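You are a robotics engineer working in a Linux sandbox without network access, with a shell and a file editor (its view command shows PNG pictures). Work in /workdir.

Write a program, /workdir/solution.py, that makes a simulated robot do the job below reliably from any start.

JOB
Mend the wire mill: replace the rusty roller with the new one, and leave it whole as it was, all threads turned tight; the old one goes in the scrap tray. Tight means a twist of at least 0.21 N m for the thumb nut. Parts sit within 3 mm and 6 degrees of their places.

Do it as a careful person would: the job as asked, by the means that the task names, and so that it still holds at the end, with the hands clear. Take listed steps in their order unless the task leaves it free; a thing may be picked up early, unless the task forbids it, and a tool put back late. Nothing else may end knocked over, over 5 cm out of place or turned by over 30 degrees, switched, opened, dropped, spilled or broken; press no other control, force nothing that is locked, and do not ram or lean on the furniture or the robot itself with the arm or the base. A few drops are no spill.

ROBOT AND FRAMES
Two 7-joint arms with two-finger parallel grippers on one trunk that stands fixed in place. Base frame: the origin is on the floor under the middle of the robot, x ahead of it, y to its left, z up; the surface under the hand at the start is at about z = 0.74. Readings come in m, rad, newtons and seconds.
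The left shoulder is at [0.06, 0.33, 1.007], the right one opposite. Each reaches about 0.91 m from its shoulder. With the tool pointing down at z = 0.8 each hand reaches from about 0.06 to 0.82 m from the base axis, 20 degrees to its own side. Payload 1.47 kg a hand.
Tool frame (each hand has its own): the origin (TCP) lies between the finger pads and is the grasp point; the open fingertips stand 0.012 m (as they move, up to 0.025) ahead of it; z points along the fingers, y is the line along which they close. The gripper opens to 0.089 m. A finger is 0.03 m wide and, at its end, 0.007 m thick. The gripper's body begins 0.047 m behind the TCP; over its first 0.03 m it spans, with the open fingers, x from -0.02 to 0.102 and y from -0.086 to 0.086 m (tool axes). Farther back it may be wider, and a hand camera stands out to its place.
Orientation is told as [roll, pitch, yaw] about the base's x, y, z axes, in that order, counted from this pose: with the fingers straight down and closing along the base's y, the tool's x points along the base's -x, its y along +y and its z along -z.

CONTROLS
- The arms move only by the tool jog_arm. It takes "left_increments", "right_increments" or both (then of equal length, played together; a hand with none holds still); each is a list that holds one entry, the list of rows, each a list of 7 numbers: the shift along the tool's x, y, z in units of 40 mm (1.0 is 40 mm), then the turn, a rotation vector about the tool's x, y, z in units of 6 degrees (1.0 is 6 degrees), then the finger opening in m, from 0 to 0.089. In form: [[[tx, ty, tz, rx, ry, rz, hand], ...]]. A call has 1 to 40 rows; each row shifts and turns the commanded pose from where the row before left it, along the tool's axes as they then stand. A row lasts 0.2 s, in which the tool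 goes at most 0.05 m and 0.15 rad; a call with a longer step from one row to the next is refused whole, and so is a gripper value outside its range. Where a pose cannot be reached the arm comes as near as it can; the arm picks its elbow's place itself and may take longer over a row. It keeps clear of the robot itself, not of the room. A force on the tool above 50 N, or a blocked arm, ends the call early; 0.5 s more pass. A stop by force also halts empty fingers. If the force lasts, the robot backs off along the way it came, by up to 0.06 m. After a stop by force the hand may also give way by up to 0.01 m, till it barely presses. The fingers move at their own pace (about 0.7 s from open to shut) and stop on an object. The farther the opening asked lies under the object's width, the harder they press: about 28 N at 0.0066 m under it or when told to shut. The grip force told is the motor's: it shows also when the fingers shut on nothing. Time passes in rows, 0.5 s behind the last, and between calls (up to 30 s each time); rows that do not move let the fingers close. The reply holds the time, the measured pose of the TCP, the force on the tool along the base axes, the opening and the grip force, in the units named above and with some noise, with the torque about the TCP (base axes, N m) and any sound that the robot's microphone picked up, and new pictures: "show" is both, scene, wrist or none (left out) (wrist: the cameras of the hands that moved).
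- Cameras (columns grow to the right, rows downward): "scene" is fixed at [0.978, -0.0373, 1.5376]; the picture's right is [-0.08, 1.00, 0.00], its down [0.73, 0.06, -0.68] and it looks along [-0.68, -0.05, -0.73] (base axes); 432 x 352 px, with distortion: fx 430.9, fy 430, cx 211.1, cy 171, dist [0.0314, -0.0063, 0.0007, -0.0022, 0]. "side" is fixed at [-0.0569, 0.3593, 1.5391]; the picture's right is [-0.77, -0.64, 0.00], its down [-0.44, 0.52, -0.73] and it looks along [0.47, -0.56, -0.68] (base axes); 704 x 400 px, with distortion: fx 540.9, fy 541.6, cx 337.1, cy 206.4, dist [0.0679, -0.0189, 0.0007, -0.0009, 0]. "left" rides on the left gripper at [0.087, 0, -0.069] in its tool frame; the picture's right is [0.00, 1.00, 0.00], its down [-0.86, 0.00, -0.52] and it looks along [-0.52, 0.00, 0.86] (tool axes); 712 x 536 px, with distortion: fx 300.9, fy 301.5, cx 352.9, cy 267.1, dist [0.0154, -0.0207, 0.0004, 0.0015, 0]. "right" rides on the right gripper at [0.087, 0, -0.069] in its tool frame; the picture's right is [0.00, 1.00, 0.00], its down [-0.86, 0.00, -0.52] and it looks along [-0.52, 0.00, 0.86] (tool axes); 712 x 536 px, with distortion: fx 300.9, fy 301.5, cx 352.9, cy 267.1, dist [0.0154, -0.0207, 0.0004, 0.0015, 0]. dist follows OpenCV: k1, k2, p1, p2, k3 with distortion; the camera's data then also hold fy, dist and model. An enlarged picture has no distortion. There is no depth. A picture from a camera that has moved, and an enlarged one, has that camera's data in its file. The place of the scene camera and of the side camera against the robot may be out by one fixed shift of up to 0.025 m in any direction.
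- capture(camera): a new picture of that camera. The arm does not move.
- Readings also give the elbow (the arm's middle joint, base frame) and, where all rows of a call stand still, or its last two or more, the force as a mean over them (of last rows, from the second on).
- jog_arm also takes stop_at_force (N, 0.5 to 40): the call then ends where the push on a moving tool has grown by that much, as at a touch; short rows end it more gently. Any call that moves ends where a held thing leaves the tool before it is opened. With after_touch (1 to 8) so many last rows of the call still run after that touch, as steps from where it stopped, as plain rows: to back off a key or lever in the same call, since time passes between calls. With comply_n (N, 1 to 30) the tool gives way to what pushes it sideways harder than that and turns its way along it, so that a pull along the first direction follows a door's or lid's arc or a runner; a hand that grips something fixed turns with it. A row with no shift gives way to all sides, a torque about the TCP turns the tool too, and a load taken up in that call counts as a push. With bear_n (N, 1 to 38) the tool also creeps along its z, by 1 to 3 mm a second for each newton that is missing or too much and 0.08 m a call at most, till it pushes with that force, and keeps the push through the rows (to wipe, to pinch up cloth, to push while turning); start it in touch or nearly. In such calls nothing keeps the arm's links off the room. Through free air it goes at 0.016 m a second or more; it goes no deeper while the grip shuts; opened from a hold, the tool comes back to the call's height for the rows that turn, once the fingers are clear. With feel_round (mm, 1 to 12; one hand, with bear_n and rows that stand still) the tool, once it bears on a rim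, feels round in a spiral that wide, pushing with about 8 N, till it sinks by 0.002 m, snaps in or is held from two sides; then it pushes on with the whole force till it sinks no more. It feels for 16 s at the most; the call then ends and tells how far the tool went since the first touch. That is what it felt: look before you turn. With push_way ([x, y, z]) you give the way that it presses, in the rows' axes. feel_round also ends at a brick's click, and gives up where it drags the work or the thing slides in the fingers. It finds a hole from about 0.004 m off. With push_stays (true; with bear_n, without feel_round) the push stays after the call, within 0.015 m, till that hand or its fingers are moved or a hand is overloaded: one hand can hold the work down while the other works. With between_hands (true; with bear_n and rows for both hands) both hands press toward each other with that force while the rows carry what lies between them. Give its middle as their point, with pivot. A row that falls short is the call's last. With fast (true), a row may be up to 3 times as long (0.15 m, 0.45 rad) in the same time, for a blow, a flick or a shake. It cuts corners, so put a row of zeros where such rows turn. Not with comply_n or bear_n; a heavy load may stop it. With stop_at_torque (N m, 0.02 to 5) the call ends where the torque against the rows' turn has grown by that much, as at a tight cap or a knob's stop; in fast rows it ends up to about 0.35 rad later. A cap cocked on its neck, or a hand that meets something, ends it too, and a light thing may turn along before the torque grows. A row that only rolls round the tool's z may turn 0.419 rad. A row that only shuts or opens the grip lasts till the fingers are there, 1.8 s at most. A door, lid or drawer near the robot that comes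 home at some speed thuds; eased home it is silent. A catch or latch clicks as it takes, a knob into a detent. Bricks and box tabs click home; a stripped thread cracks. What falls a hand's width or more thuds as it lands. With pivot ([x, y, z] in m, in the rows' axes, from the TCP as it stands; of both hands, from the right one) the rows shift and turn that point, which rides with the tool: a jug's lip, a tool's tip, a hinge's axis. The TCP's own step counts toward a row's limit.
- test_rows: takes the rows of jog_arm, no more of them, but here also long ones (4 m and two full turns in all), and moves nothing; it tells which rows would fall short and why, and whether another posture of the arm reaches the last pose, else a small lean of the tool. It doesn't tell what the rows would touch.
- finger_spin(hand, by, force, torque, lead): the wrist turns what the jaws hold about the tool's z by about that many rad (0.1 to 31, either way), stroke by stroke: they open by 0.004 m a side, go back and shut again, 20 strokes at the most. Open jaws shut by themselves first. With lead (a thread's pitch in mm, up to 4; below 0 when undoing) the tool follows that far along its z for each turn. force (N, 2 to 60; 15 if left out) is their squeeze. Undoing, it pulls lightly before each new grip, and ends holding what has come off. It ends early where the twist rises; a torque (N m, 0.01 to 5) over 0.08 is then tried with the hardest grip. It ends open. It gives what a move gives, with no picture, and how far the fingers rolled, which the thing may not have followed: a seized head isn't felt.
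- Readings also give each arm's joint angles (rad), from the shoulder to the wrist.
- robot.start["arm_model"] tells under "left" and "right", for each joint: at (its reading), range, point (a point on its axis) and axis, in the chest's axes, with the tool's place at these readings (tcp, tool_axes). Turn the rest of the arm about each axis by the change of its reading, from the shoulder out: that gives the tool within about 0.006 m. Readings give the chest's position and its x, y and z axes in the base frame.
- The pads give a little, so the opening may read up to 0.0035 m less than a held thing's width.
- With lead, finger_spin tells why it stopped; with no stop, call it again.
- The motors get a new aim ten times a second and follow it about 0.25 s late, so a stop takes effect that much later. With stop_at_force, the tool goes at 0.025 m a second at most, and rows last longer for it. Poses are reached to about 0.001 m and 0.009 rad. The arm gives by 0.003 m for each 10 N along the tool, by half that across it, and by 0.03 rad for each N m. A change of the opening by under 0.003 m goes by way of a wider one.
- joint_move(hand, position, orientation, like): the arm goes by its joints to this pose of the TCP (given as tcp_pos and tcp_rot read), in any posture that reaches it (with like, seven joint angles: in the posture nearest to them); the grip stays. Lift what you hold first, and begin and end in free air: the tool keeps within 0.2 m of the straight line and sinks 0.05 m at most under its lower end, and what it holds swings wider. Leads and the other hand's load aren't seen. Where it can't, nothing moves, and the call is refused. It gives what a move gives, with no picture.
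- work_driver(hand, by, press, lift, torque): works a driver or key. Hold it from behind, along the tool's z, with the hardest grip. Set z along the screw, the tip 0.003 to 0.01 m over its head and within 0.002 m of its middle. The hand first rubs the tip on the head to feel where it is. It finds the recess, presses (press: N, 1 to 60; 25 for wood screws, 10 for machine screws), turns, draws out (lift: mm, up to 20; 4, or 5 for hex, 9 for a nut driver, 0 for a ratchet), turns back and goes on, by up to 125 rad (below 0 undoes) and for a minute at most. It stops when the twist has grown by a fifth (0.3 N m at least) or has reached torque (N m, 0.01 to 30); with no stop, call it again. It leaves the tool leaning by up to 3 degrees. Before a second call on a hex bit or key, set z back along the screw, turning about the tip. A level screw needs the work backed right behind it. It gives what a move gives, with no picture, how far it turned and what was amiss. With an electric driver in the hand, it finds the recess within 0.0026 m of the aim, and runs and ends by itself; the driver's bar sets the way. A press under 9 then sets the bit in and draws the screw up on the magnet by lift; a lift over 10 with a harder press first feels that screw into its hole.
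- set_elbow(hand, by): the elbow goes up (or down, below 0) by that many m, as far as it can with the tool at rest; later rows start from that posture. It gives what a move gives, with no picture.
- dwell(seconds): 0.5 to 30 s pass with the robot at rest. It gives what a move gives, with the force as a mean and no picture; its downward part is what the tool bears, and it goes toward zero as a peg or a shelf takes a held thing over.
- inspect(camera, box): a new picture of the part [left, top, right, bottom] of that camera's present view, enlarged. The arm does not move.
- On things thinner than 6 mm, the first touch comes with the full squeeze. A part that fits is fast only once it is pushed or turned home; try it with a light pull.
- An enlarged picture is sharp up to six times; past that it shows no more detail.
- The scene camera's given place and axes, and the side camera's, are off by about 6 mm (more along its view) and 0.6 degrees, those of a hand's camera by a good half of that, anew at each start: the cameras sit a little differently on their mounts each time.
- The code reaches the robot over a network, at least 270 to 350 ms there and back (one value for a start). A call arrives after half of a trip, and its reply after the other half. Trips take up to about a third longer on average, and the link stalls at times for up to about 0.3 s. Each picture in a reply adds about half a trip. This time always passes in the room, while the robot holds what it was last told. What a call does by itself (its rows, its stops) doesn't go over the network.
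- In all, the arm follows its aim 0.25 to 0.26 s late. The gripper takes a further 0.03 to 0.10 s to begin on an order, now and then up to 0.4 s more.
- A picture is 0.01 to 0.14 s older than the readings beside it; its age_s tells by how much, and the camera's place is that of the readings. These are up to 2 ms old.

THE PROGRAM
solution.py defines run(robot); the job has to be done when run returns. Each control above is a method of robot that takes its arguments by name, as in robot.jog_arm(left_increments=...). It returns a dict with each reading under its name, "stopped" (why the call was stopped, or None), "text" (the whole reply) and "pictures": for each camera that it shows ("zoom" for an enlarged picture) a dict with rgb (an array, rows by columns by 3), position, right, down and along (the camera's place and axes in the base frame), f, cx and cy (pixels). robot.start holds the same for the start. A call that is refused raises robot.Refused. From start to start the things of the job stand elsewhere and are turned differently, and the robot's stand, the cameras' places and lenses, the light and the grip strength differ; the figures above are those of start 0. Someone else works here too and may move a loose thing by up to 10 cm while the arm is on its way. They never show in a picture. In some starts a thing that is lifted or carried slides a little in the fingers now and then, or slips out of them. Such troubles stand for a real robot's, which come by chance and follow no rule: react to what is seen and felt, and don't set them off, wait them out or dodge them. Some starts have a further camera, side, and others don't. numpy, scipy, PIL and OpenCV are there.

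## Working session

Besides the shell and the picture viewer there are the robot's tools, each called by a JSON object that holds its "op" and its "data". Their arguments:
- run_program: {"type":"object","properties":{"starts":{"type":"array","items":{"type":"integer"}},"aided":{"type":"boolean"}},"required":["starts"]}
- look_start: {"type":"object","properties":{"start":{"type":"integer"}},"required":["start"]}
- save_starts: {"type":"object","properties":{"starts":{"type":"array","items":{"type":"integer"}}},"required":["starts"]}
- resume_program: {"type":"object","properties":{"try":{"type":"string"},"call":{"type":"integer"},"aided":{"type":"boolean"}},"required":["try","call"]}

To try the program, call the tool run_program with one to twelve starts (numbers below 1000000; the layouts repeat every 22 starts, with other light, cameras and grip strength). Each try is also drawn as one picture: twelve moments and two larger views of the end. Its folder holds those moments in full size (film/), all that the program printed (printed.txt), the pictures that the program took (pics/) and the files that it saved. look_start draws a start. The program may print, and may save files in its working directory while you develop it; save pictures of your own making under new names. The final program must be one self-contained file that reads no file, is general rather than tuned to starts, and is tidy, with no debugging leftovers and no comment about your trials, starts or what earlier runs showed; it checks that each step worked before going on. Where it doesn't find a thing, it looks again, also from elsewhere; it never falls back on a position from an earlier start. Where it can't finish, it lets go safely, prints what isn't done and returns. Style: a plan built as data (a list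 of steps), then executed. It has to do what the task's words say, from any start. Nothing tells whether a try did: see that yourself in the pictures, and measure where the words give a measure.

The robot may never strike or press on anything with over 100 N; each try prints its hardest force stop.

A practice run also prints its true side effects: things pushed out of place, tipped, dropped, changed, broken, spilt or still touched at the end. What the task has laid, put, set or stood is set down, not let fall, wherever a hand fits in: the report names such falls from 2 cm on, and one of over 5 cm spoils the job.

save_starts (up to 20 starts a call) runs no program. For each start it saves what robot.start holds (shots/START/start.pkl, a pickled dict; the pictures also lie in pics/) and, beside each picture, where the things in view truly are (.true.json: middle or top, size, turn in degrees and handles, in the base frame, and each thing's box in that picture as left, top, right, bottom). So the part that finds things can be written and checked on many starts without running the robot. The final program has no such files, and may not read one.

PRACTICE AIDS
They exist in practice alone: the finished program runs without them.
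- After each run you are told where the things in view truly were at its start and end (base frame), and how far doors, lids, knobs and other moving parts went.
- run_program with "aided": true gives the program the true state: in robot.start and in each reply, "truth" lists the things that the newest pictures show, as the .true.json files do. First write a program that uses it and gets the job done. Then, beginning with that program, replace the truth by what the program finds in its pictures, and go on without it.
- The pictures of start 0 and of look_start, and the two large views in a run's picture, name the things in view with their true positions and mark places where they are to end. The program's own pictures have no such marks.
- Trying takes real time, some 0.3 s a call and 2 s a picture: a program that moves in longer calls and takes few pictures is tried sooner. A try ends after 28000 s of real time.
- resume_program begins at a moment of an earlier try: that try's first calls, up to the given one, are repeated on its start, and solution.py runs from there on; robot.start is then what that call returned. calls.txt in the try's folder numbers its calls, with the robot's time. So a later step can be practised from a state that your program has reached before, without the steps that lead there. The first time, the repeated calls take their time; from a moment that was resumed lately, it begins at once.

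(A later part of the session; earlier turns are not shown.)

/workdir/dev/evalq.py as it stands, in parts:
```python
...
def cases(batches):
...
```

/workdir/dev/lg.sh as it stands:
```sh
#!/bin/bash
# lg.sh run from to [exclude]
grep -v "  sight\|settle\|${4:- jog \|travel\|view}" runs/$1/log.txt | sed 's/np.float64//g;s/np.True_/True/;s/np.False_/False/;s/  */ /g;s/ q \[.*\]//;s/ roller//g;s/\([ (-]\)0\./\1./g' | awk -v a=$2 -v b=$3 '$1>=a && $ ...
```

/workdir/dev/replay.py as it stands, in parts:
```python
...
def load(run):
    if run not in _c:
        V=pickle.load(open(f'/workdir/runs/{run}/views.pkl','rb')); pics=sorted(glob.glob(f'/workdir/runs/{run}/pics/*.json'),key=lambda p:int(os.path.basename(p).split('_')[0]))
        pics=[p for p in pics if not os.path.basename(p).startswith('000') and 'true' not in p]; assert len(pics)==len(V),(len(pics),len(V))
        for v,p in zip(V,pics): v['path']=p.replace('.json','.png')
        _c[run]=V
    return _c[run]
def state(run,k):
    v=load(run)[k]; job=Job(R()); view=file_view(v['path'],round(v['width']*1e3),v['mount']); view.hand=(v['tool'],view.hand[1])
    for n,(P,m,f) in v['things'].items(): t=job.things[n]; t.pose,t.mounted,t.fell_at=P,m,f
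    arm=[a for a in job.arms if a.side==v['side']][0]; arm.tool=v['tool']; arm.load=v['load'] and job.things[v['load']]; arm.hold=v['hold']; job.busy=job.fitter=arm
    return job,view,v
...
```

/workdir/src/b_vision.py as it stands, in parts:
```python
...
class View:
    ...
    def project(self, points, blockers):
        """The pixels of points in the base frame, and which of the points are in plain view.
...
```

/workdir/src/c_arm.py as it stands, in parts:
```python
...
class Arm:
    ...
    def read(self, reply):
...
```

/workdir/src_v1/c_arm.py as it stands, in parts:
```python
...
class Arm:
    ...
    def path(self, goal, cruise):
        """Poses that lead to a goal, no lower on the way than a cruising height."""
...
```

View /workdir/runs/026_start37/film.png

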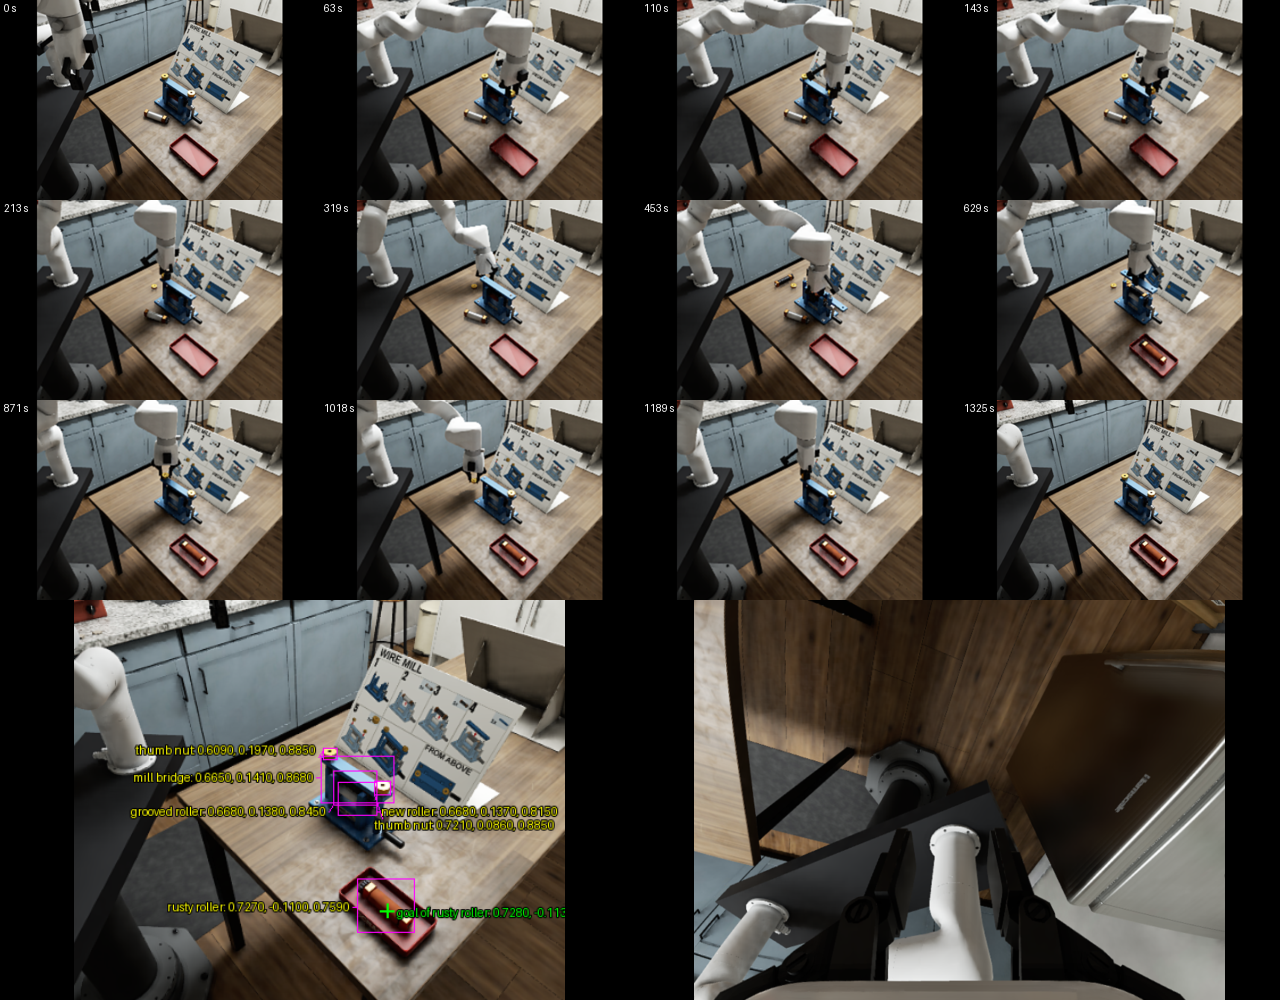

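```bash
cd /workdir && W=170 dev/lg.sh 026_start37 250 345 | head -30; echo ...; W=200 dev/lg.sh 026_start37 755 860 "travel\|view" | head -90
```

```text
 250.2 #100 spot other nut (-.1250 .1000 .0110 y-15 p0 r0) (.6478 .3006 .7685 y-65 p0 r-0)
 250.2 #100 DROPPED other nut [0.6472, .3014, .8081]
 255.0 #101 TROUBLE unscrew the other nut the other nut slipped out of the left hand
 255.0 #101 ===== unscrew the other nut
 258.2 #103 search other nut .00 -
 266.6 #105 truth thumb nut (.683, .338, .754) -178.0 153
 266.6 #105 truth wire mill leaflet (.83, .338, .873) -48.0 0
 266.6 #105 search new .00 -
 266.6 #105 fallen other nut still .90 free 1.01 (.6830 .3374 .7458 y20 p-0 r180) (.6842 .3379 .7509 y-88 p8 r-162)
 266.6 #105 fallen other nut still .44 free .56 (.6576 .6511 .7551 y138 p0 r90) (.6592 .6544 .7526 y179 p1 r-48)
 266.6 #105 search other nut 1.01 (.6842 .3379 .7509 y-88 p8 r-162)
 266.6 #105 way other nut ('left', 'cost 32.54', False, (.041), '(.6769 .3333 .7693 y54 p-0 r-10)')
 285.0 #107 fallen other nut still .81 free 1.03 (.6829 .3377 .7511 y136 p-0 r-0) (.6838 .3379 .7535 y-63 p2 r27)
 285.0 #107 way other nut ('left', 'cost 6.57', False, (.041), '(.6762 .3333 .7706 y58 p0 r-13)')
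 305.8 #113 truth thumb nut (.683, .338, .763) -179.0 153
 305.8 #113 truth thumb nut (.552, .291, .748) 97.0 0
 305.8 #113 hold other nut .86 [-12.304 -1.032 17.239 -29.385 -20.58 117.171]
 305.8 #113 spot other nut (-.1550 .1000 .0110 y46 p-0 r0) (.6273 .3194 .7721 y122 p30 r3)
 310.8 #115 truth thumb nut (.627, .319, .794) -116.0 173
 310.8 #115 hold other nut .83 [ -9.894 -.653 18.803 -24.689 -15.278 117.761]
 317.6 #118 lowered True (.6265 .3216 .7479 y1 p0 r0) -3.1
 322.0 #122 ===== lift off the bridge
 322.0 #122 way bridge ('left', 'cost 4.56', False, (.049), '(.6653 .1410 .8870 y135 p0 r0)')
 327.5 #125 way bridge ('left', 'cost 3.56', False, (.049), '(.6653 .1410 .8870 y135 p0 r0)')
 337.2 #129 spot bridge (.0100 .1000 .0100 y-0 p0 r0) (.7426 .2052 .7663 y135 p-0 r0)
 340.7 #131 hold bridge 1.10 [ -.461 -.363 16.105 .191 4.217 179.91 ]
...
 756.2 #326 jog l 13 {'stop_at_torque': .15} [0.7207, .0855, .9049] [-.1 -.1 14.7] F [1.6, -.4, .2] Tz .08 w .0307 28.1 stopped in row 13 (left hand): the torque grew by the amount asked; the commande
 756.2 #326 stroke crank-side nut turned 4.89 height .50 True
 757.5 #327 jog l 1 [0.7205, .0856, .9046] [-.1 -.1 14.7] F [0.5, .2, .3] Tz -.01 w .0411 .2 
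 759.2 #328 jog l 4 [0.7203, .0853, .9235] [ . -.1 14.7] F [-.1, .1, -.4] Tz .0 w .0411 .0 
 761.3 #329 jog l 5 [0.6841, .097, .9784] [-.1 .2 37. ] F [0.0, .3, .3] Tz -.01 w .0411 .0 
 761.3 #330 truth thumb nut (.621, .339, .748) -127.0 180
 761.3 #330 truth thumb nut (.721, .086, .885) 91.0 0
 761.3 #330 ===== screw on the other nut
 761.3 #330 way other nut ('left', 'cost .62', True, (.048), '(.6210 .3368 .7675 y150 p-0 r0)')
 768.1 #331 jog l 18 [0.6226, .3374, .8405] [ -.2 . 150.3] F [0.3, .6, -.2] Tz -.03 w .0411 .0 
 769.4 #332 jog l 1 [0.6228, .3372, .8407] [ -.3 . 150.3] F [0.4, -.1, 1.1] Tz .0 w .0481 .0 
 769.4 #333 way other nut ('left', 'cost -.39', True, (.048), '(.6235 .3374 .7675 y150 p0 r-0)')
 775.2 #334 jog l 15 {'stop_at_force': 5} [0.6207, .3411, .7673] [ .1 .1 149.9] F [0.1, .1, .3] Tz -.02 w .0481 .1 
 776.7 #335 jog l 3 [0.6211, .3394, .8075] [ . .2 149.9] F [0.8, -.2, -.6] Tz .0 w .0484 .0 
 776.7 #335 TROUBLE screw on the other nut the fingers met something on their way to the other nut
 776.7 #335 ===== screw on the other nut
 776.7 #335 way other nut ('left', 'cost .98', True, (.048), '(.6235 .3374 .7675 y-90 p-0 r-0)')
 783.2 #336 jog l 19 [0.6234, .3379, .8423] [ .3 -.1 -89.8] F [0.0, .4, -.3] Tz .02 w .0479 .0 
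 783.2 #337 way other nut ('left', 'cost .18', True, (.048), '(.6218 .3367 .7675 y-90 p-0 r-0)')
 786.5 #338 jog l 1 [0.6215, .3369, .8425] [ -.2 .4 -89.9] F [0.4, .2, .5] Tz -.01 w .0479 .0 
 790.6 #339 jog l 16 {'stop_at_force': 5} [0.6208, .3364, .7677] [ -.2 -.1 -89.9] F [0.1, -.5, .0] Tz -.04 w .0479 .1 
 791.6 #340 jog l 1 [0.6219, .3376, .7669] [ .3 -.1 -90.4] F [0.5, .6, .5] Tz .02 w .0479 .0 
 792.7 #341 jog l 1 [0.6217, .3362, .7678] [ -.2 -.1 -89.9] F [0.3, 1.0, -.2] Tz -.02 w .0479 .1 
 794.2 #342 jog l 1 [0.6218, .3362, .7677] [ -.2 -.1 -89.9] F [0.9, .4, -.4] Tz -.03 w .0316 27.3 
 797.5 #343 jog l 12 [0.6088, .1968, .9329] [ .1 .1 -83.5] F [0.1, -.4, -.5] Tz .05 w .0316 27.9 
 797.5 #344 truth thumb nut (.608, .2, .914) -121.0 179
 797.5 #344 hold other nut .84 [ 4.043 -.27 19.633 -3.159 .455 -119.99 ]
 800.2 #345 jog l 1 [0.6092, .1935, .9237] [ -1. -2.2 -83.5] F [-.1, -.5, -.8] Tz -.02 w .0316 27.5 
 801.2 #346 jog l 1 [0.6094, .1924, .9224] [ -1. -2.7 -83.5] F [0.1, -.1, -.3] Tz .0 w .0316 28.0 
 802.3 #347 jog l 1 [0.6108, .1939, .924] [ -1. -2.7 -83.5] F [0.7, -.4, -1.4] Tz -.02 w .0316 28.2 
 803.4 #348 jog l 1 [0.6103, .1936, .9186] [ -1. -2.2 -83.5] F [-.4, .5, -.4] Tz .03 w .0316 27.8 
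 804.4 #349 jog l 1 [0.6104, .1936, .9189] [ -1. -2.2 -83.5] F [-.1, .1, -.2] Tz .03 w .0316 28.1 
 806.6 #350 jog l 6 {'stop_at_force': 3} [0.6112, .1945, .9133] [ -1. -2.7 -83.5] F [0.2, .3, .2] Tz .02 w .0316 27.7 stopped in row 6 (left hand): the force on the tool changed by as much as was aske
 806.6 #350 on stud [ .443 .838 -6.059 .052 -.242 .033]
 812.7 #351 jog l 26 [0.609, .2003, .9136] [-1.1 -2.8 82.5] F [-.2, -.4, -1.8] Tz -.01 w .0316 27.6 
 814.1 #352 jog l 3 {'stop_at_force': 5} [0.6087, .2007, .9194] [-1.1 -2.8 82.7] F [-.5, -.6, -.8] Tz -.01 w .0316 27.9 
 821.0 #353 jog l 29 [0.6101, .1973, .9319] [ .1 -.2 -83.9] F [-.9, -.5, -1.0] Tz .02 w .0316 27.8 
 821.0 #354 truth thumb nut (.61, .201, .912) -121.0 179
 821.0 #354 truth thumb nut (.721, .086, .885) 91.0 0
 821.0 #354 hold other nut .93 [ 2.926 -.349 21.281 .752 -.75 -120.037]
 822.8 #355 jog l 1 [0.6083, .1929, .924] [ -.4 .9 -83.9] F [-.6, .4, .0] Tz .03 w .0316 28.4 
 823.9 #356 jog l 1 [0.6104, .194, .9246] [ -.4 .8 -83.9] F [-.9, -.1, -1.4] Tz .01 w .0316 27.9 
 825.0 #357 jog l 1 [0.6093, .1937, .921] [ .1 .8 -83.9] F [-.7, -.5, -.2] Tz .03 w .0316 27.6 
 826.1 #358 jog l 1 [0.6103, .193, .9208] [ -.3 .8 -83.9] F [0.7, -.5, -.3] Tz .0 w .0316 27.6 
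 827.2 #359 jog l 1 [0.6101, .1931, .9206] [ -.4 .8 -83.9] F [0.5, -.3, -2.1] Tz -.03 w .0316 27.4 
 828.2 #360 jog l 1 [0.6113, .1943, .9204] [ -.4 .8 -83.9] F [-.4, -1.0, -1.1] Tz .01 w .0316 27.9 
 830.3 #361 jog l 6 {'stop_at_force': 3} [0.6104, .1939, .9131] [ .2 1.3 -83.9] F [-.3, .6, -.3] Tz -.01 w .0316 28.1 
 831.9 #362 jog l 3 [0.6085, .1969, .9321] [ -.2 -.1 -83.8] F [-.4, .2, -1.0] Tz .01 w .0316 28.3 
 831.9 #363 truth thumb nut (.608, .2, .913) -121.0 180
 831.9 #363 hold other nut .93 [ 2.796 -.335 21.398 .896 -.731 -120.03 ]
 833.7 #364 jog l 1 [0.6101, .1927, .9258] [ . .9 -83.8] F [0.4, -.3, -.3] Tz .0 w .0316 27.6 
 834.8 #365 jog l 1 [0.6113, .1925, .9241] [ -.1 .9 -83.8] F [-.4, -.4, -.7] Tz -.04 w .0316 27.3 
 836.0 #366 jog l 1 [0.6104, .1927, .9249] [ -.1 .9 -83.8] F [0.1, .2, -.8] Tz -.01 w .0316 28.1 
 837.1 #367 jog l 1 [0.611, .1939, .9207] [ -.1 .9 -83.8] F [-.7, .6, -1.0] Tz .02 w .0316 27.9 
 838.3 #368 jog l 1 [0.6108, .1926, .9209] [ -.1 .9 -83.8] F [0.1, -.2, -.5] Tz -.02 w .0316 28.1 
 840.8 #369 jog l 7 {'stop_at_force': 3} [0.6116, .1926, .9131] [ -.1 .9 -83.8] F [0.1, .2, -.3] Tz .01 w .0316 28.4 stopped in row 7 (left hand): the force on the tool changed by as much as was asked
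 840.8 #369 on stud [-.27 .597 -4.258 -.039 -.027 .016]
 846.9 #370 jog l 26 [0.6112, .1987, .913] [ .3 1. 82.6] F [-.9, -.8, 2.1] Tz .01 w .0316 27.9 
 848.4 #371 jog l 3 {'stop_at_force': 5} [0.6109, .1982, .9178] [ .3 1. 82.7] F [0.0, .0, -.4] Tz -.03 w .0316 28.0 
 855.0 #372 jog l 28 [0.6088, .1964, .9326] [ . . -83.9] F [0.2, -.2, -.4] Tz .01 w .0316 27.8 
 855.0 #373 truth thumb nut (.608, .199, .913) -121.0 180
 855.0 #373 truth thumb nut (.721, .086, .885) 91.0 0
 855.0 #373 hold other nut .93 [ 2.692 -.344 21.499 1.075 -.752 -120.023]
 856.8 #374 jog l 1 [0.6102, .1939, .9247] [ .1 1.3 -83.9] F [-.9, .8, -.5] Tz -.02 w .0316 28.2 
 857.8 #375 jog l 1 [0.6113, .1941, .9243] [ .1 1.3 -83.9] F [0.8, .3, -1.3] Tz .01 w .0316 27.9 
 858.9 #376 jog l 1 [0.6115, .1941, .9212] [ -.4 .8 -83.9] F [-.2, -.1, -.5] Tz -.04 w .0316 27.9 
```

```bash
cd /workdir && W=170 dev/lg.sh 026_start37 1000 1240 | head -90
```

```text
1002.9 #475 truth thumb nut (.608, .2, .913) -120.0 179
1002.9 #475 hold other nut .95 [ 2.23 -.371 21.928 1.858 -.714 -119.957]
1012.3 #482 TROUBLE screw on the other nut the other nut does not take to its thread
1012.3 #482 ===== screw on the other nut
1013.8 #483 spot other nut (-.1850 .0250 .0110 y67 p-0 r0) (.5519 .2866 .7729 y-98 p2 r0)
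1017.1 #485 truth thumb nut (.553, .29, .793) -135.0 178
1017.1 #485 truth thumb nut (.721, .086, .885) 91.0 0
1017.1 #485 hold other nut .92 [ 2.21 -.346 21.904 1.844 -.797 -119.962]
1023.8 #488 lowered True (.5516 .2896 .7464 y22 p-0 r-0) -4.6
1026.9 #491 truth thumb nut (.552, .29, .748) -135.0 180
1026.9 #491 way other nut ('left', 'cost -.05', True, (.048), '(.5528 .2921 .7675 y-98 p-0 r-0)')
1032.0 #494 way other nut ('left', 'cost 20.66', False, (.048), '(.5446 .2851 .7680 y-148 p56 r0)')
1039.0 #496 way other nut ('left', 'cost 19.71', False, (.048), '(.5444 .2864 .7680 y-157 p56 r-0)')
1055.4 #504 truth thumb nut (.552, .289, .749) -135.0 180
1055.4 #504 truth thumb nut (.721, .086, .885) 91.0 0
1055.4 #504 hold other nut 1.01 [-17.845 -.463 21.109 -92.917 93.231 -50.217]
1055.4 #504 spot other nut (-.2300 .0100 .0152 y-52 p0 r90) (.5359 .3070 .7630 y173 p-33 r0)
1061.7 #506 truth thumb nut (.514, .31, .794) -97.0 90
1061.7 #506 hold other nut 1.01 [-15.964 -.29 20.26 -95.962 96.301 -47.466]
1067.2 #509 lowered True (.5095 .3103 .7625 y-97 p0 r90) 7.4
1071.5 #513 truth thumb nut (.513, .31, .755) -95.0 90
1071.5 #513 truth thumb nut (.721, .086, .885) 91.0 0
1071.5 #513 way other nut ('left', 'cost 7.72', False, (.048), '(.4972 .3105 .7680 y175 p56 r0)')
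1081.8 #516 way other nut ('left', 'cost 6.72', False, (.048), '(.4977 .3101 .7680 y175 p56 r0)')
1091.9 #522 truth thumb nut (.513, .309, .755) -95.0 90
1091.9 #522 hold other nut .81 [ -7.315 -.507 21.937 -33.358 30.592 -85.31 ]
1091.9 #522 spot other nut (-.2300 .0100 .0128 y-51 p0 r15) (.5256 .3079 .7693 y175 p-26 r-2)
1098.2 #524 truth thumb nut (.512, .31, .792) -29.0 8
1098.2 #524 truth thumb nut (.721, .086, .885) 91.0 0
1098.2 #524 hold other nut .80 [ -7.676 -.435 21.896 -32.913 31.072 -85.54 ]
1104.7 #527 lowered True (.5099 .3101 .7533 y-97 p-0 r15) .5
1108.9 #531 truth thumb nut (.517, .31, .748) -29.0 0
1108.9 #531 way other nut ('left', 'cost .88', True, (.048), '(.5175 .3091 .7673 y-127 p-0 r-0)')
1118.8 #535 way other nut ('left', 'cost -.12', True, (.048), '(.5181 .3094 .7676 y-127 p-0 r-0)')
1132.5 #541 truth thumb nut (.608, .196, .914) 14.0 1
1132.5 #541 truth thumb nut (.721, .086, .885) 91.0 0
1132.5 #541 hold other nut 1.06 [ -.684 -.355 16.058 .285 -.601 -119.833]
1142.5 #549 on stud [-.067 -.819 -7.536 -.026 -.167 .024]
1159.4 #555 stroke other nut turned 4.85 height 6.36 False
1168.1 #558 stroke other nut turned 4.80 height 5.41 False
1176.8 #561 stroke other nut turned 4.79 height 4.46 False
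1189.0 #567 stroke other nut turned 4.80 height 3.50 False
1197.8 #570 stroke other nut turned 4.79 height 2.55 False
1207.8 #574 stroke other nut turned 4.78 height 1.60 False
1218.3 #578 stroke other nut turned 4.42 height .72 True
1223.4 #582 truth grooved (.668, .138, .845) -45.0 180
1223.4 #582 truth thumb nut (.609, .197, .885) 5.0 0
1223.4 #582 TROUBLE screw on the other nut the other nut is not seen in its seat
1223.4 #582 ===== screw on the other nut
1223.4 #582 search other nut .00 -
1226.4 #584 fallen other nut still .00 free .86 - (.6097 .1977 .8839 y-89 p-1 r-1)
1226.4 #584 fallen other nut still .43 free .65 (.4705 .5229 .7551 y-28 p-0 r90) (.4706 .5363 .7581 y-125 p-7 r42)
1226.4 #584 fallen other nut still .33 free .56 (.6548 .0630 .7552 y-42 p-0 r90) (.6604 .0589 .7526 y-45 p9 r94)
1226.4 #584 search other nut .86 (.6097 .1977 .8839 y-89 p-1 r-1)
```

```bash
cd /workdir && for r in "380 393" "497 512" "650 663"; do set -- $r; awk -v a=$1 -v b=$2 '$1>=a && $1<=b' runs/026_start36/log.txt | grep -v "  sight\|travel\|view\|truth" | sed 's/np.float64//g;s/  */ /g' | cut -c1-230; echo; done; awk '$1>=1222 && $1<=1223.5' runs/026_start37/log.txt | grep sight | head -3;  awk '$1>=768 && $1<=777' runs/026_start37/log.txt | grep "jog\|settle" | cut -c1-230
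```

```text
 380.1 #152 jog l 5 [0.5319, 0.0109, 0.8482] [ -0.1 0.2 134.7] F [0.0, 0.9, 0.9] Tz -0.01 w 0.0413 0.1 q [ 0.6 0.46 -0.01 1.79 0. 0.9 -0.2 ] 
 380.1 #153 ===== lay the rusty roller in the scrap tray
 380.1 #153 way rusty roller ('left', 'cost 4.51', np.False_, (0.047), '(0.6653 0.1408 0.8317 y135 p-0 r0)')
 384.1 #154 jog l 10 [0.662, 0.1456, 0.9315] [ -0.1 0.2 135.2] F [0.3, -0.6, 0.5] Tz -0.02 w 0.0413 0.1 q [ 0.34 0.58 -0.06 1.34 0.04 1.22 -0.5 ] 
 385.4 #155 jog l 1 [0.6619, 0.1453, 0.9315] [ -0.1 0.2 135.2] F [-0.1, -0.1, -0.1] Tz 0.0 w 0.0474 0.0 q [ 0.34 0.58 -0.06 1.34 0.04 1.22 -0.5 ] 
 385.4 #155 settle [-5.595 -0.786 0.2 0.115 0.229 -0.256]
 385.4 #156 way rusty roller ('left', 'cost 3.51', np.False_, (0.047), '(0.6653 0.1408 0.8317 y135 p-0 r0)')
 387.5 #157 jog l 2 [0.6646, 0.1413, 0.9062] [ 0.3 -0.1 134.7] F [-0.4, 0.4, -0.1] Tz -0.02 w 0.0474 0.0 q [ 0.34 0.62 -0.06 1.35 0.04 1.18 -0.51] 
 387.5 #157 settle [-0.857 0.13 0.5 -0.286 -0.115 0.259]
 391.4 #158 jog l 15 {'stop_at_force': 5} [0.6687, 0.1388, 0.8321] [ -0.5 -0.1 135.2] F [0.4, -0.2, -0.4] Tz -0.04 w 0.0474 0.1 q [ 0.35 0.71 -0.05 1.43 0.03 1.01 -0.49] 
 392.9 #159 jog l 3 [0.6673, 0.1368, 0.8718] [ -0.4 -0.1 135.2] F [0.4, 0.4, 0.2] Tz -0.02 w 0.0474 0.2 q [ 0.35 0.66 -0.05 1.39 0.03 1.09 -0.49] 
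 392.9 #159 TROUBLE lay the rusty roller in the scrap tray the fingers met something on their way to the rusty roller
 392.9 #159 ===== lay the rusty roller in the scrap tray
 392.9 #159 way rusty roller ('left', 'cost 8.51', np.False_, (0.047), '(0.6653 0.1408 0.8317 y135 p-0 r0)')

 500.9 #196 jog r 35 [0.4041, 0.1132, 0.8432] [ -0.5 0.1 -44.5] F [0.1, -0.3, 0.2] Tz 0.03 w 0.0412 0.2 q [ 0.91 0.44 0. 1.82 0. 0.89 -1.46] 
 502.2 #197 jog r 1 [0.404, 0.1136, 0.8433] [ -0.5 0. -44.4] F [0.5, -1.0, -0.6] Tz -0.02 w 0.0475 0.0 q [ 0.91 0.45 0. 1.81 0. 0.89 -1.46] 
 502.2 #197 settle [-1.948 2.028 3.467 0.516 0. 0.024]
 502.2 #198 way rusty roller ('right', 'cost 0.46', np.True_, (0.047), '(0.4021 0.1108 0.7722 y-44 p0 r0)')
 506.2 #199 jog r 1 [0.4018, 0.1101, 0.8435] [ 0.2 0.1 -44.4] F [-0.3, -0.5, 0.4] Tz -0.02 w 0.0475 0.1 q [ 0.91 0.43 0. 1.85 0. 0.86 -1.46] 
 506.2 #199 settle [-0.319 -0.715 -0.146 -0.229 0.114 0.114]
 510.1 #200 jog r 15 {'stop_at_force': 5} [0.3992, 0.1099, 0.7712] [ -0.2 -0.3 -44.4] F [-0.1, 0.9, -0.5] Tz 0.02 w 0.0475 0.1 q [ 0.93 0.56 -0.02 1.88 0. 0.71 -1.46] 
 511.6 #201 jog r 3 [0.4001, 0.1085, 0.8108] [ -0.1 -0.3 -44.4] F [0.3, 0.2, 1.0] Tz 0.02 w 0.0475 0.1 q [ 0.92 0.48 -0.01 1.87 0. 0.8 -1.45] 
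 511.6 #201 TROUBLE lay the rusty roller in the scrap tray the fingers met something on their way to the rusty roller
 511.6 #201 ===== lay the rusty roller in the scrap tray
 511.6 #201 way rusty roller ('right', 'cost 1.52', np.True_, (0.047), '(0.4021 0.1108 0.7722 y136 p-0 r-0)')

 652.3 #266 jog l 10 [0.529, 0.0136, 0.8468] [ 0. -0.1 134.4] F [0.2, -0.9, 0.4] Tz 0.02 w 0.0414 0.0 q [ 0.54 0.45 0.06 1.8 -0.03 0.9 -0.18] 
 653.6 #267 jog l 1 [0.5295, 0.0136, 0.8458] [ 0.1 -0.1 134.4] F [-0.1, 0.4, -0.3] Tz -0.02 w 0.0471 0.0 q [ 0.54 0.45 0.06 1.8 -0.03 0.89 -0.18] 
 653.6 #267 settle [-3.076 0.691 1. -0.114 -0.115 0.296]
 653.6 #268 way grooved roller ('left', 'cost -0.04', np.True_, (0.047), '(0.5320 0.0119 0.7718 y135 p0 r0)')
 655.7 #269 jog l 1 [0.5318, 0.014, 0.846] [ 0.1 -0.1 134.9] F [-0.4, -0.9, -0.5] Tz 0.0 w 0.0471 0.1 q [ 0.54 0.46 0.06 1.79 -0.03 0.9 -0.18] 
 656.8 #270 jog l 1 [0.5319, 0.0115, 0.8458] [ 0.1 -0.1 134.4] F [-0.3, -0.1, -0.3] Tz 0.04 w 0.0471 0.0 q [ 0.54 0.46 0.06 1.78 -0.03 0.9 -0.18] 
 656.8 #270 settle [ 0.176 0.338 -0.266 -0.114 -0.115 0.26 ]
 660.7 #271 jog l 15 {'stop_at_force': 5} [0.5335, 0.0098, 0.7736] [ 0.1 -0.1 134.9] F [-0.2, -1.1, -1.0] Tz -0.02 w 0.0471 0.1 q [ 0.55 0.59 0.05 1.81 -0.04 0.74 -0.16] 
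 662.2 #272 jog l 3 [0.5325, 0.0099, 0.8117] [ 0.1 -0.1 134.9] F [-0.4, -0.2, -0.1] Tz 0.02 w 0.0471 0.1 q [ 0.54 0.52 0.06 1.8 -0.04 0.83 -0.17] 
 662.2 #272 TROUBLE put back the grooved roller the fingers met something on their way to the grooved roller
 662.2 #272 ===== put back the grooved roller
 662.2 #272 way grooved roller ('left', 'cost 3.84', np.True_, (0.047), '(0.5250 0.0190 0.7718 y135 p0 r0)')

1223.4 #582   sight other nut edges 0.77 colours 0.21 [ 0.208  0.282 -0.467 -0.247  0.028  0.023]
1223.4 #582   sight other nut edges 0.75 colours 0.21 [-0.154 -0.435 -0.623  0.193 -0.09  -0.014]
 768.1 #331     jog l 18  [0.6226, 0.3374, 0.8405] [ -0.2   0.  150.3] F [0.3, 0.6, -0.2] Tz -0.03 w 0.0411 0.0 q [ 0.02  0.45 -0.04  1.82  0.01  0.87 -0.54] 
 769.4 #332     jog l 1  [0.6228, 0.3372, 0.8407] [ -0.3   0.  150.3] F [0.4, -0.1, 1.1] Tz 0.0 w 0.0481 0.0 q [ 0.02  0.45 -0.04  1.82  0.01  0.87 -0.54] 
 769.4 #332 settle [ 1.391 -1.222  1.8    0.286 -0.001 -0.287]
 769.4 #333 settle [ 1.156  0.857  0.014  0.171 -0.12  -0.251]
 775.2 #334     jog l 15 {'stop_at_force': 5} [0.6207, 0.3411, 0.7673] [  0.1   0.1 149.9] F [0.1, 0.1, 0.3] Tz -0.02 w 0.0481 0.1 q [ 0.    0.58 -0.02  1.86  0.02  0.71 -0.56] 
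 776.7 #335     jog l 3  [0.6211, 0.3394, 0.8075] [  0.    0.2 149.9] F [0.8, -0.2, -0.6] Tz 0.0 w 0.0484 0.0 q [ 0.    0.5  -0.02  1.85  0.02  0.79 -0.56] 
```

```bash
cd /workdir && W=200 dev/lg.sh 026_start32 455 480 "travel\|view" | head -24; echo; W=200 dev/lg.sh 026_start33 379 430 "travel\|view" | head -40
```

```text
 457.6 #194 jog l 26 [0.5839, .0202, .8461] [ . . 89.6] F [0.3, .0, .2] Tz -.03 w .0412 .1 
 458.9 #195 jog l 1 [0.5834, .0196, .8461] [ . . 89.6] F [-.2, -.4, -.1] Tz .01 w .047 .0 
 458.9 #196 way grooved ('left', 'cost -.10', True, (.047), '(.5828 .0195 .7718 y90 p0 r0)')
 463.8 #197 jog l 15 {'stop_at_force': 5} [0.5836, .0193, .7719] [ . . 89.6] F [0.2, .4, -.6] Tz .03 w .047 .1 
 464.9 #198 jog l 1 [0.5828, .0201, .7712] [ . . 89.6] F [-.3, 1.0, .2] Tz .0 w .047 .1 
 466.0 #199 jog l 1 [0.5825, .0187, .7713] [ . . 89.6] F [-.4, .2, -.1] Tz -.01 w .047 .1 
 467.1 #200 jog l 1 [0.5832, .02, .7727] [ . . 90.2] F [-.8, 1.0, .8] Tz -.04 w .047 .1 
 468.2 #201 jog l 1 [0.5834, .0197, .7713] [ . . 89.6] F [-.5, .6, -1.1] Tz -.02 w .047 .1 
 469.5 #202 jog l 1 [0.583, .0195, .7715] [ . . 89.7] F [-.8, -.8, -.5] Tz .0 w .0204 .4 
 469.5 #202 TROUBLE put back the grooved the fingers missed the grooved
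 469.5 #202 ===== put back the grooved
 470.8 #203 jog l 1 [0.583, .0195, .7715] [ . . 89.6] F [-.4, .1, .3] Tz .0 w .0413 .0 
 472.6 #204 jog l 5 [0.5819, .0186, .8461] [ . .1 89.6] F [1.3, .5, -.1] Tz .06 w .0413 .2 
 472.6 #204 way grooved ('left', 'cost 1.83', True, (.047), '(.5828 .0195 .7718 y-90 p-0 r-0)')
 479.2 #205 jog l 27 [0.5827, .02, .8465] [ -.2 . -90.5] F [-.3, -.1, .2] Tz .01 w .0413 .1 

 379.3 #160 jog r 14 [0.5709, -.0244, .8097] [ .1 . 135.7] F [0.8, -.3, .3] Tz .0 w .0201 .1 
 379.3 #160 TROUBLE lay the rusty in the scrap tray the rusty slipped out of the right hand
 379.3 #160 ===== lay the rusty in the scrap tray
 380.7 #161 jog r 1 [0.5709, -.0244, .8098] [ .1 . 135.7] F [-.5, -.4, .1] Tz .04 w .041 .0 
 382.6 #162 jog r 5 [0.5711, -.0252, .885] [ .1 . 135.7] F [-.5, 1.1, -.1] Tz -.01 w .041 .1 
 382.6 #162 search rusty .00 -
 385.7 #163 jog r 11 [0.5707, -.0238, 1.0509] [ .1 -.1 111. ] F [-.2, .7, -.5] Tz .01 w .041 .1 
 385.7 #164 truth rusty (.536, -.015, .755) -51.0 0
 385.7 #164 search crank-side nut .60 (.5895 .0045 .7510 y20 p0 r0)
 385.7 #164 fallen rusty still .41 free .42 (.6853 -.0632 .7567 y-136 p0 r79) (.6676 -.0776 .7828 y-136 p-30 r90)
 385.7 #164 search rusty .75 (.5314 -.0108 .7553 y-50 p-0 r0)
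 385.7 #164 way rusty ('right', 'cost 1.43', True, (.047), '(.5314 -.0108 .7718 y130 p-0 r-0)')
 402.1 #165 jog r 8 [0.5326, -.0118, .8458] [ -.3 .4 129.4] F [-.6, -.3, -.2] Tz -.02 w .041 .0 
 403.3 #166 jog r 1 [0.5328, -.0119, .8461] [ -.3 .4 129.4] F [-.8, .2, -.5] Tz .0 w .0471 .0 
 403.3 #167 way rusty ('right', 'cost .43', True, (.047), '(.5320 -.0110 .7715 y129 p0 r0)')
 411.1 #168 jog r 15 {'stop_at_force': 5} [0.5322, -.0113, .7706] [ .2 . 129.1] F [0.8, .6, -.3] Tz .02 w .0471 .1 
 412.1 #169 jog r 1 [0.5323, -.0113, .7709] [ .1 . 129.1] F [-.1, -.8, -.4] Tz .01 w .0471 .0 
 413.1 #170 jog r 1 [0.5325, -.0112, .7723] [ -.4 .1 129.1] F [0.2, -.1, -.2] Tz .0 w .0471 .1 
 414.2 #171 jog r 1 [0.5314, -.0102, .7706] [ .2 . 129.1] F [0.1, -.1, .2] Tz .03 w .0471 .0 
 415.2 #172 jog r 1 [0.5324, -.0114, .7721] [ .1 . 129. ] F [-.1, -.5, -.3] Tz .0 w .0471 .1 
 416.5 #173 jog r 1 [0.5323, -.0114, .7719] [ .1 . 129. ] F [-.8, .4, .3] Tz -.02 w .0204 .0 
 416.5 #173 TROUBLE lay the rusty in the scrap tray the fingers missed the rusty
 416.5 #173 ===== lay the rusty in the scrap tray
 417.7 #174 jog r 1 [0.5323, -.0114, .7719] [ .1 . 129. ] F [0.0, .9, -.2] Tz -.02 w .0412 .0 
 419.5 #175 jog r 5 [0.5316, -.0121, .8468] [ .1 . 129. ] F [0.3, .5, -.7] Tz .0 w .0412 .1 
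 419.5 #175 way rusty ('right', 'cost 1.50', True, (.047), '(.5320 -.0110 .7715 y-51 p-0 r-0)')
 426.3 #176 jog r 27 [0.5323, -.0123, .8473] [ .2 -.1 -50.4] F [-.1, .3, -.6] Tz .02 w .0412 .0 
 427.9 #177 jog r 0 swing [0.5321, -.0118, .8478] [ .3 . -50.4] F [0.0, .3, -.4] Tz -.03 w .0412 .0 
 429.2 #178 jog r 1 [0.5322, -.0118, .8476] [ .3 -.1 -50.4] F [0.0, .0, .2] Tz .03 w .047 .1 
 429.2 #179 truth rusty (.447, .025, .755) -52.0 0
 429.2 #179 fallen rusty still .00 free .00 - -
 429.2 #179 fallen rusty still .52 free .52 (.6673 -.1004 .7557 y-45 p0 r89) (.6659 -.0986 .7541 y-45 p-1 r92)
 429.2 #179 fallen rusty still .63 free .68 (.6798 -.1121 .7540 y-45 p0 r89) (.6798 -.1120 .7543 y-45 p0 r91)
 429.2 #179 search rusty .70 (.4439 .0299 .7552 y-51 p-0 r0)
 429.2 #179 way rusty ('right', 'cost 1.43', True, (.047), '(.4439 .0299 .7717 y-51 p0 r0)')
```

```bash
cd /workdir && cat dev/show.py; awk '$1>=1222 && $1<=1227' runs/026_start37/log.txt | grep "view"; ls runs/026_start37/pics | tail -12 | tr '\n' ' '; cat dev/evalr.py
```

```text
"""show.py run:view:name ... : crops round the true place, plain and with the best fit from the true pose"""
exec(open('/workdir/dev/cases.py').read())
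ims=[]
for a in sys.argv[1:]:
    run,k,name=a.split(':'); job,view,v=state(run,int(k)); name=[n for n in job.things if n.startswith(name)][0]; part=job.things[name]
    ts=truths(v,name); ref=part.pose[:2,3] if part.pose is not None else part.fell_at; ref=np.array(eval(os.environ.get('AT','ref'))); t=min(ts,key=lambda t:norm(np.array(t['centre'][:2])-ref)); part.mounted=False
    un=job.unexplained(part,view); P=true_poses(t,part.shape); P=sorted(P,key=lambda T:abs(part.shape.bottom(T)-.74))[:4] if t['centre'][2]<.762 else P
    f=best([job.sight(part,un,T,spread(3,3,2,6,3,3)) for T in P]); e,_=un.fit(part.shape.solids,f.pose,spread(.5,.5,.5,1,1,1),job.blockers(part))
    print(a,t['centre'],t['yaw'],t['tilt'],'score %.2f edges %.2f colours %.2f'%(f.score,e,un.likeness(part.shape,f.pose,job.blockers(part))),describe(f.pose))
    c=view.project(np.array([t['centre']]),[])[0][0]; r=int(min(.085*300/norm(view.camera[:3,3]-t['centre']),170)); sc=190/r
    for im in (draw(view,[],sc),draw(view,[(part.shape.solids,f.pose,job.blockers(part))],sc)): ims.append(cv2.getRectSubPix(im,(380,380),tuple(map(float,(c+.5)*sc))))
tile(ims,4,'/workdir/v/a.png')
1223.4 #582 view left 69
1226.4 #584 view left 70
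592_left.json 592_left.png 634_left.json 634_left.png 636_left.json 636_left.png 649_left.json 649_left.png 667_left.json 667_left.png 687_left.json 687_left.png """evalr.py BATCH: scores of the ordinary sightings (held parts, seats, parts on the table, first search)"""
exec(open('/workdir/dev/cases.py').read()); out={}
for run in sorted(os.path.basename(p) for b in sys.argv[1].split(',') for p in glob.glob(f'/workdir/runs/{b}_*')):
    V=load(run)
    for k,v in enumerate(V):
        if k<4: continue
        job,view,v=state(run,k); arm=job.busy; cam=view.camera[:3,3]
        if arm.load:
            if arm.load.fell_at is not None: continue
            job.look=lambda arm:view; sc=[]; s0=job.sight; job.sight=lambda *a:(sc.append(s0(*a)),sc[-1])[1]; job.check_hold(arm); out.setdefault('hold '+arm.load.name[:5],[]).append((best(sc).score,run[4:],k)); continue
        for p in job.parts:
            if p.pose is None or p.fell_at is not None: continue
            if apart(p.pose,v['tool'])<.004 and p.mounted and not any(q.mounted and q.seat[2,3]>p.seat[2,3] for q in job.parts): s=[job.sight(p,view,spun(p.pose,a),spread(3,3,3,2,2,2)).score for a in (0,np.pi)]; out.setdefault('seat '+p.name[:5],[]).append((s[0],run[4:],k)); 'roller' in p.name and out.setdefault('seat end',[]).append((s[0]-s[1],run[4:],k))
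            elif apart(p.pose,v['tool'])<.01 and not p.mounted: out.setdefault('table '+p.name[:5],[]).append((job.polish(p,view,p.pose).score,run[4:],k))
    if len(V)>5:
        job,_,v=state(run,4); p=job.things['new roller']; P=p.pose; p.pose=None; job.busy.load=None
        for k in range(4):
            view=state(run,k)[1]; view.mount=v['mount'] if V[k]['side']==v['side'] else view.mount; f=job.search(p,[view],job.mill.pose[:2,3],.4); good=f.pose is not None and distance(f.pose,P)<.012
            out.setdefault('first '+('right' if good else 'wrong'),[]).append((f.score,run[4:],k))
for key,L in sorted(out.items()):
    s=np.array([x[0] for x in L]); L=sorted(L,reverse='wrong' in key)
    print(key.ljust(12),len(s),np.percentile(s,[10,50,90]).round(2),*['%.2f %s:%d'%x for x in L[:4]])
```

```bash
cd /workdir && export OMP_NUM_THREADS=1; python3 dev/show.py 026_start37:69:other 026_start37:70:other; python3 dev/evalr.py 026 | cut -c1-200
```

```text
026_start37:69:other [0.609, 0.197, 0.885] 5.0 0 score 0.32 edges 0.76 colours 0.20 (0.6096 0.1967 0.8874 y5 p0 r-1)
026_start37:70:other [0.609, 0.197, 0.885] 5.0 0 score 0.82 edges 0.74 colours 0.38 (0.6092 0.1967 0.8874 y5 p0 r-1)
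first right  24 [0.78 0.83 0.9 ] 0.75 start30:2 0.78 start37:3 0.78 start34:3 0.78 start34:0
first wrong  8 [0.   0.36 0.8 ] 0.81 start33:2 0.80 start33:0 0.79 start33:3 0.73 start33:1
hold bridg   16 [1.04 1.07 1.12] 1.00 start35:24 1.03 start35:9 1.04 start31:40 1.05 start36:39
hold crank   14 [0.97 1.04 1.08] 0.92 start33:41 0.96 start37:36 0.99 start33:4 1.00 start36:42
hold groov   12 [0.82 0.87 0.91] 0.80 start35:12 0.82 start35:21 0.83 start33:12 0.85 start30:17
hold new r   7 [0.81 0.84 0.88] 0.80 start35:18 0.82 start34:21 0.82 start33:32 0.84 start36:28
hold other   29 [0.93 0.96 1.11] 0.84 start37:40 0.92 start37:56 0.93 start37:41 0.93 start37:49
hold rusty   9 [0.85 0.88 0.93] 0.84 start35:15 0.86 start33:15 0.87 start37:24 0.88 start36:19
seat bridg   16 [0.88 0.92 0.96] 0.88 start35:25 0.88 start36:40 0.88 start33:8 0.89 start30:34
seat crank   10 [1.   1.03 1.06] 0.96 start35:37 1.00 start30:42 1.01 start35:42 1.03 start34:39
seat end     32 [0.16 0.2  0.27] 0.09 start33:14 0.09 start30:19 0.13 start35:19 0.16 start32:11
seat groov   16 [0.68 0.71 0.75] 0.64 start33:11 0.68 start37:31 0.68 start37:14 0.68 start33:36
seat new r   8 [0.76 0.77 0.8 ] 0.75 start34:22 0.76 start35:19 0.77 start30:28 0.77 start33:33
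seat other   15 [0.98 1.03 1.05] 0.37 start37:69 0.97 start33:45 0.99 start33:46 1.00 start37:72
seat rusty   8 [0.64 0.71 0.79] 0.61 start33:14 0.66 start36:18 0.67 start30:19 0.71 start37:20
table bridg  16 [0.96 1.02 1.08] 0.94 start33:37 0.96 start35:10 0.96 start33:10 0.98 start35:23
table crank  13 [1.02 1.08 1.11] 0.97 start33:5 1.02 start33:40 1.04 start37:35 1.05 start30:35
table groov  16 [0.74 0.79 0.82] 0.08 start32:23 0.73 start30:18 0.75 start33:34 0.77 start34:23
table new r  12 [0.78 0.81 0.85] 0.77 start33:25 0.78 start33:24 0.78 start33:31 0.79 start36:27
table other  15 [0.89 1.05 1.07] 0.83 start37:38 0.87 start37:39 0.91 start37:57 0.94 start35:7
table rusty  14 [0.76 0.81 0.85] 0.75 start33:23 0.76 start33:17 0.77 start37:25 0.78 start36:21
```

View /workdir/v/a.png

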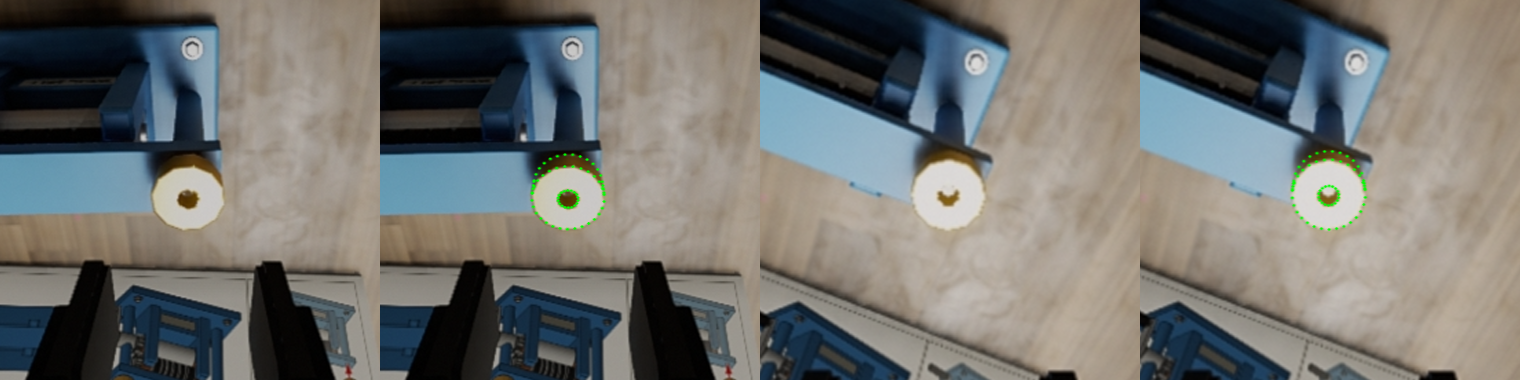

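```bash
cd /workdir && export OMP_NUM_THREADS=1; grep -E "search new|truth new" runs/026_start33/log.txt | head -5 | cut -c1-140; cat dev/cases.py | head -30; cat > /tmp/m.py <<'EOF'
exec(open('/workdir/dev/cases.py').read())
for run in sorted(os.path.basename(p) for p in glob.glob('/workdir/runs/02[46]_*')):
    V=load(run); o=[]
    for k in range(0,len(V),max(len(V)//9,1)):
        job,view,v=state(run,k); b=cv2.GaussianBlur(view.rgb.astype(np.float32),(0,0),.8); o.append('%s%d'%(v['side'][0],b[...,0].max()))
    print(run,*o)
job,view,v=state('026_start37',69); c=view.project(np.array([[.609,.205,.893]]),[])[0][0].astype(int); print(view.rgb[c[1],c[0]-2:c[0]+2], view.rgb.reshape(-1,3).max(0))
EOF
python3 /tmp/m.py
```

```text
   0.0 #0       truth new roller (0.494, 0.245, 0.755) -139.0 0
  28.6 #10 search new roller 0.79 (0.4970 0.2479 0.7553 y42 p0 r-0)
 517.2 #208 search new roller 0.00 -
 519.1 #210       truth new roller (0.401, 0.359, 0.755) -134.0 180
 519.1 #210 search new roller 0.80 (0.4041 0.3635 0.7553 y-134 p-0 r-0)
"""the fallen parts of the saved runs, with every view that shows them before they were touched"""
exec(open('/workdir/dev/drops.py').read().split("if __name__")[0])
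def true_poses(t,shape):
    """the poses that agree with a truth record (its tilt has no direction)"""
    out=[]
    for az in ([0] if t['tilt'] in (0,) else range(0,360,15) if t['tilt']!=180 else [0]):
        Rm=Rotation.from_rotvec(np.array([np.cos(az*DEG),np.sin(az*DEG),0])*t['tilt']*DEG).as_matrix(); T=np.eye(4); T[:3,:3]=Rm
        T=pose(yaw=t['yaw']*DEG-np.arctan2(T[1,0],T[0,0]))@T; T[:3,3]=t['centre']
        mid=(shape.skin.max(0)+shape.skin.min(0))/2; out.append(T@pose(-mid))
    return out
def all_cases(batches):
    out=[]
    for b in batches:
      for run in sorted((os.path.basename(p) for p in glob.glob(f'/workdir/runs/{b}_*')),key=lambda s:int(s.split('start')[1])):
        L,V,E=episodes(run)
        for name,i,k in E:
            if k is None: continue
            j,t=landed(V,k,name)
            if not t: continue
            ks=[]
            for q in range(k,len(V)):
                if V[q]['load'] or V[q]['things'][name][2] is None or any(norm(np.array(u['centre'])-t['centre'])>.004 for u in truths(V[q],name) if TN.get(name)!='thumb nut') or len(ks)>=6: break
                ks.append(q)
            out.append((run,name,t,ks))
    return out
024_start22 r202 r200 l255 r215 r215 r212 r218 r214 r192 r201 r177
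024_start23 l248 l253 l254 l255 l254 r254 l220 l254 l254 l255
024_start24 r255 r254 r254 r254 r254 r249 r254 r254 r238 r254
024_start25 l254 l243 l235 l248 r254 l252 l242 l233 l242 l217 l243
024_start26 l240 l236 l254 l254 l254 l246 l254 l234
024_start27 l255 l254 l254 l254 r254 l241 r254 r254 l245 r250
024_start28 l254 l254 r255 l254 l254 r254 r255 l255 l255 l254
024_start29 l234 l240 l254 l246 l254 l239 l254 l254 l253 l249 l251
026_start30 l254 l254 l237 l248 l246 l214 l232 l249 l246 l252 l240
026_start31 l254 l255 l225 r240 r223 l250 l254 l254 l254 l233 l250
026_start32 l249 l236 l254 l224 l239 l243 l244 l235 l236 l251 l234
026_start33 l255 l255 l254 l254 r228 l255 l255 l255 l254 l254
026_start34 l255 l255 l255 l255 l255 l255 l255 l255 l255
026_start35 r232 r239 r232 r234 r219 r230 r232 r254 r236 r219 r227
026_start36 l255 l255 l254 l251 l255 r217 l255 l252 l254 l255 l255
026_start37 l224 l223 l212 r250 l191 l205 l200 l208 l228 l222
[[203 200 196]
 [202 201 198]
 [202 200 197]
 [202 200 197]] [208 202 203]
```

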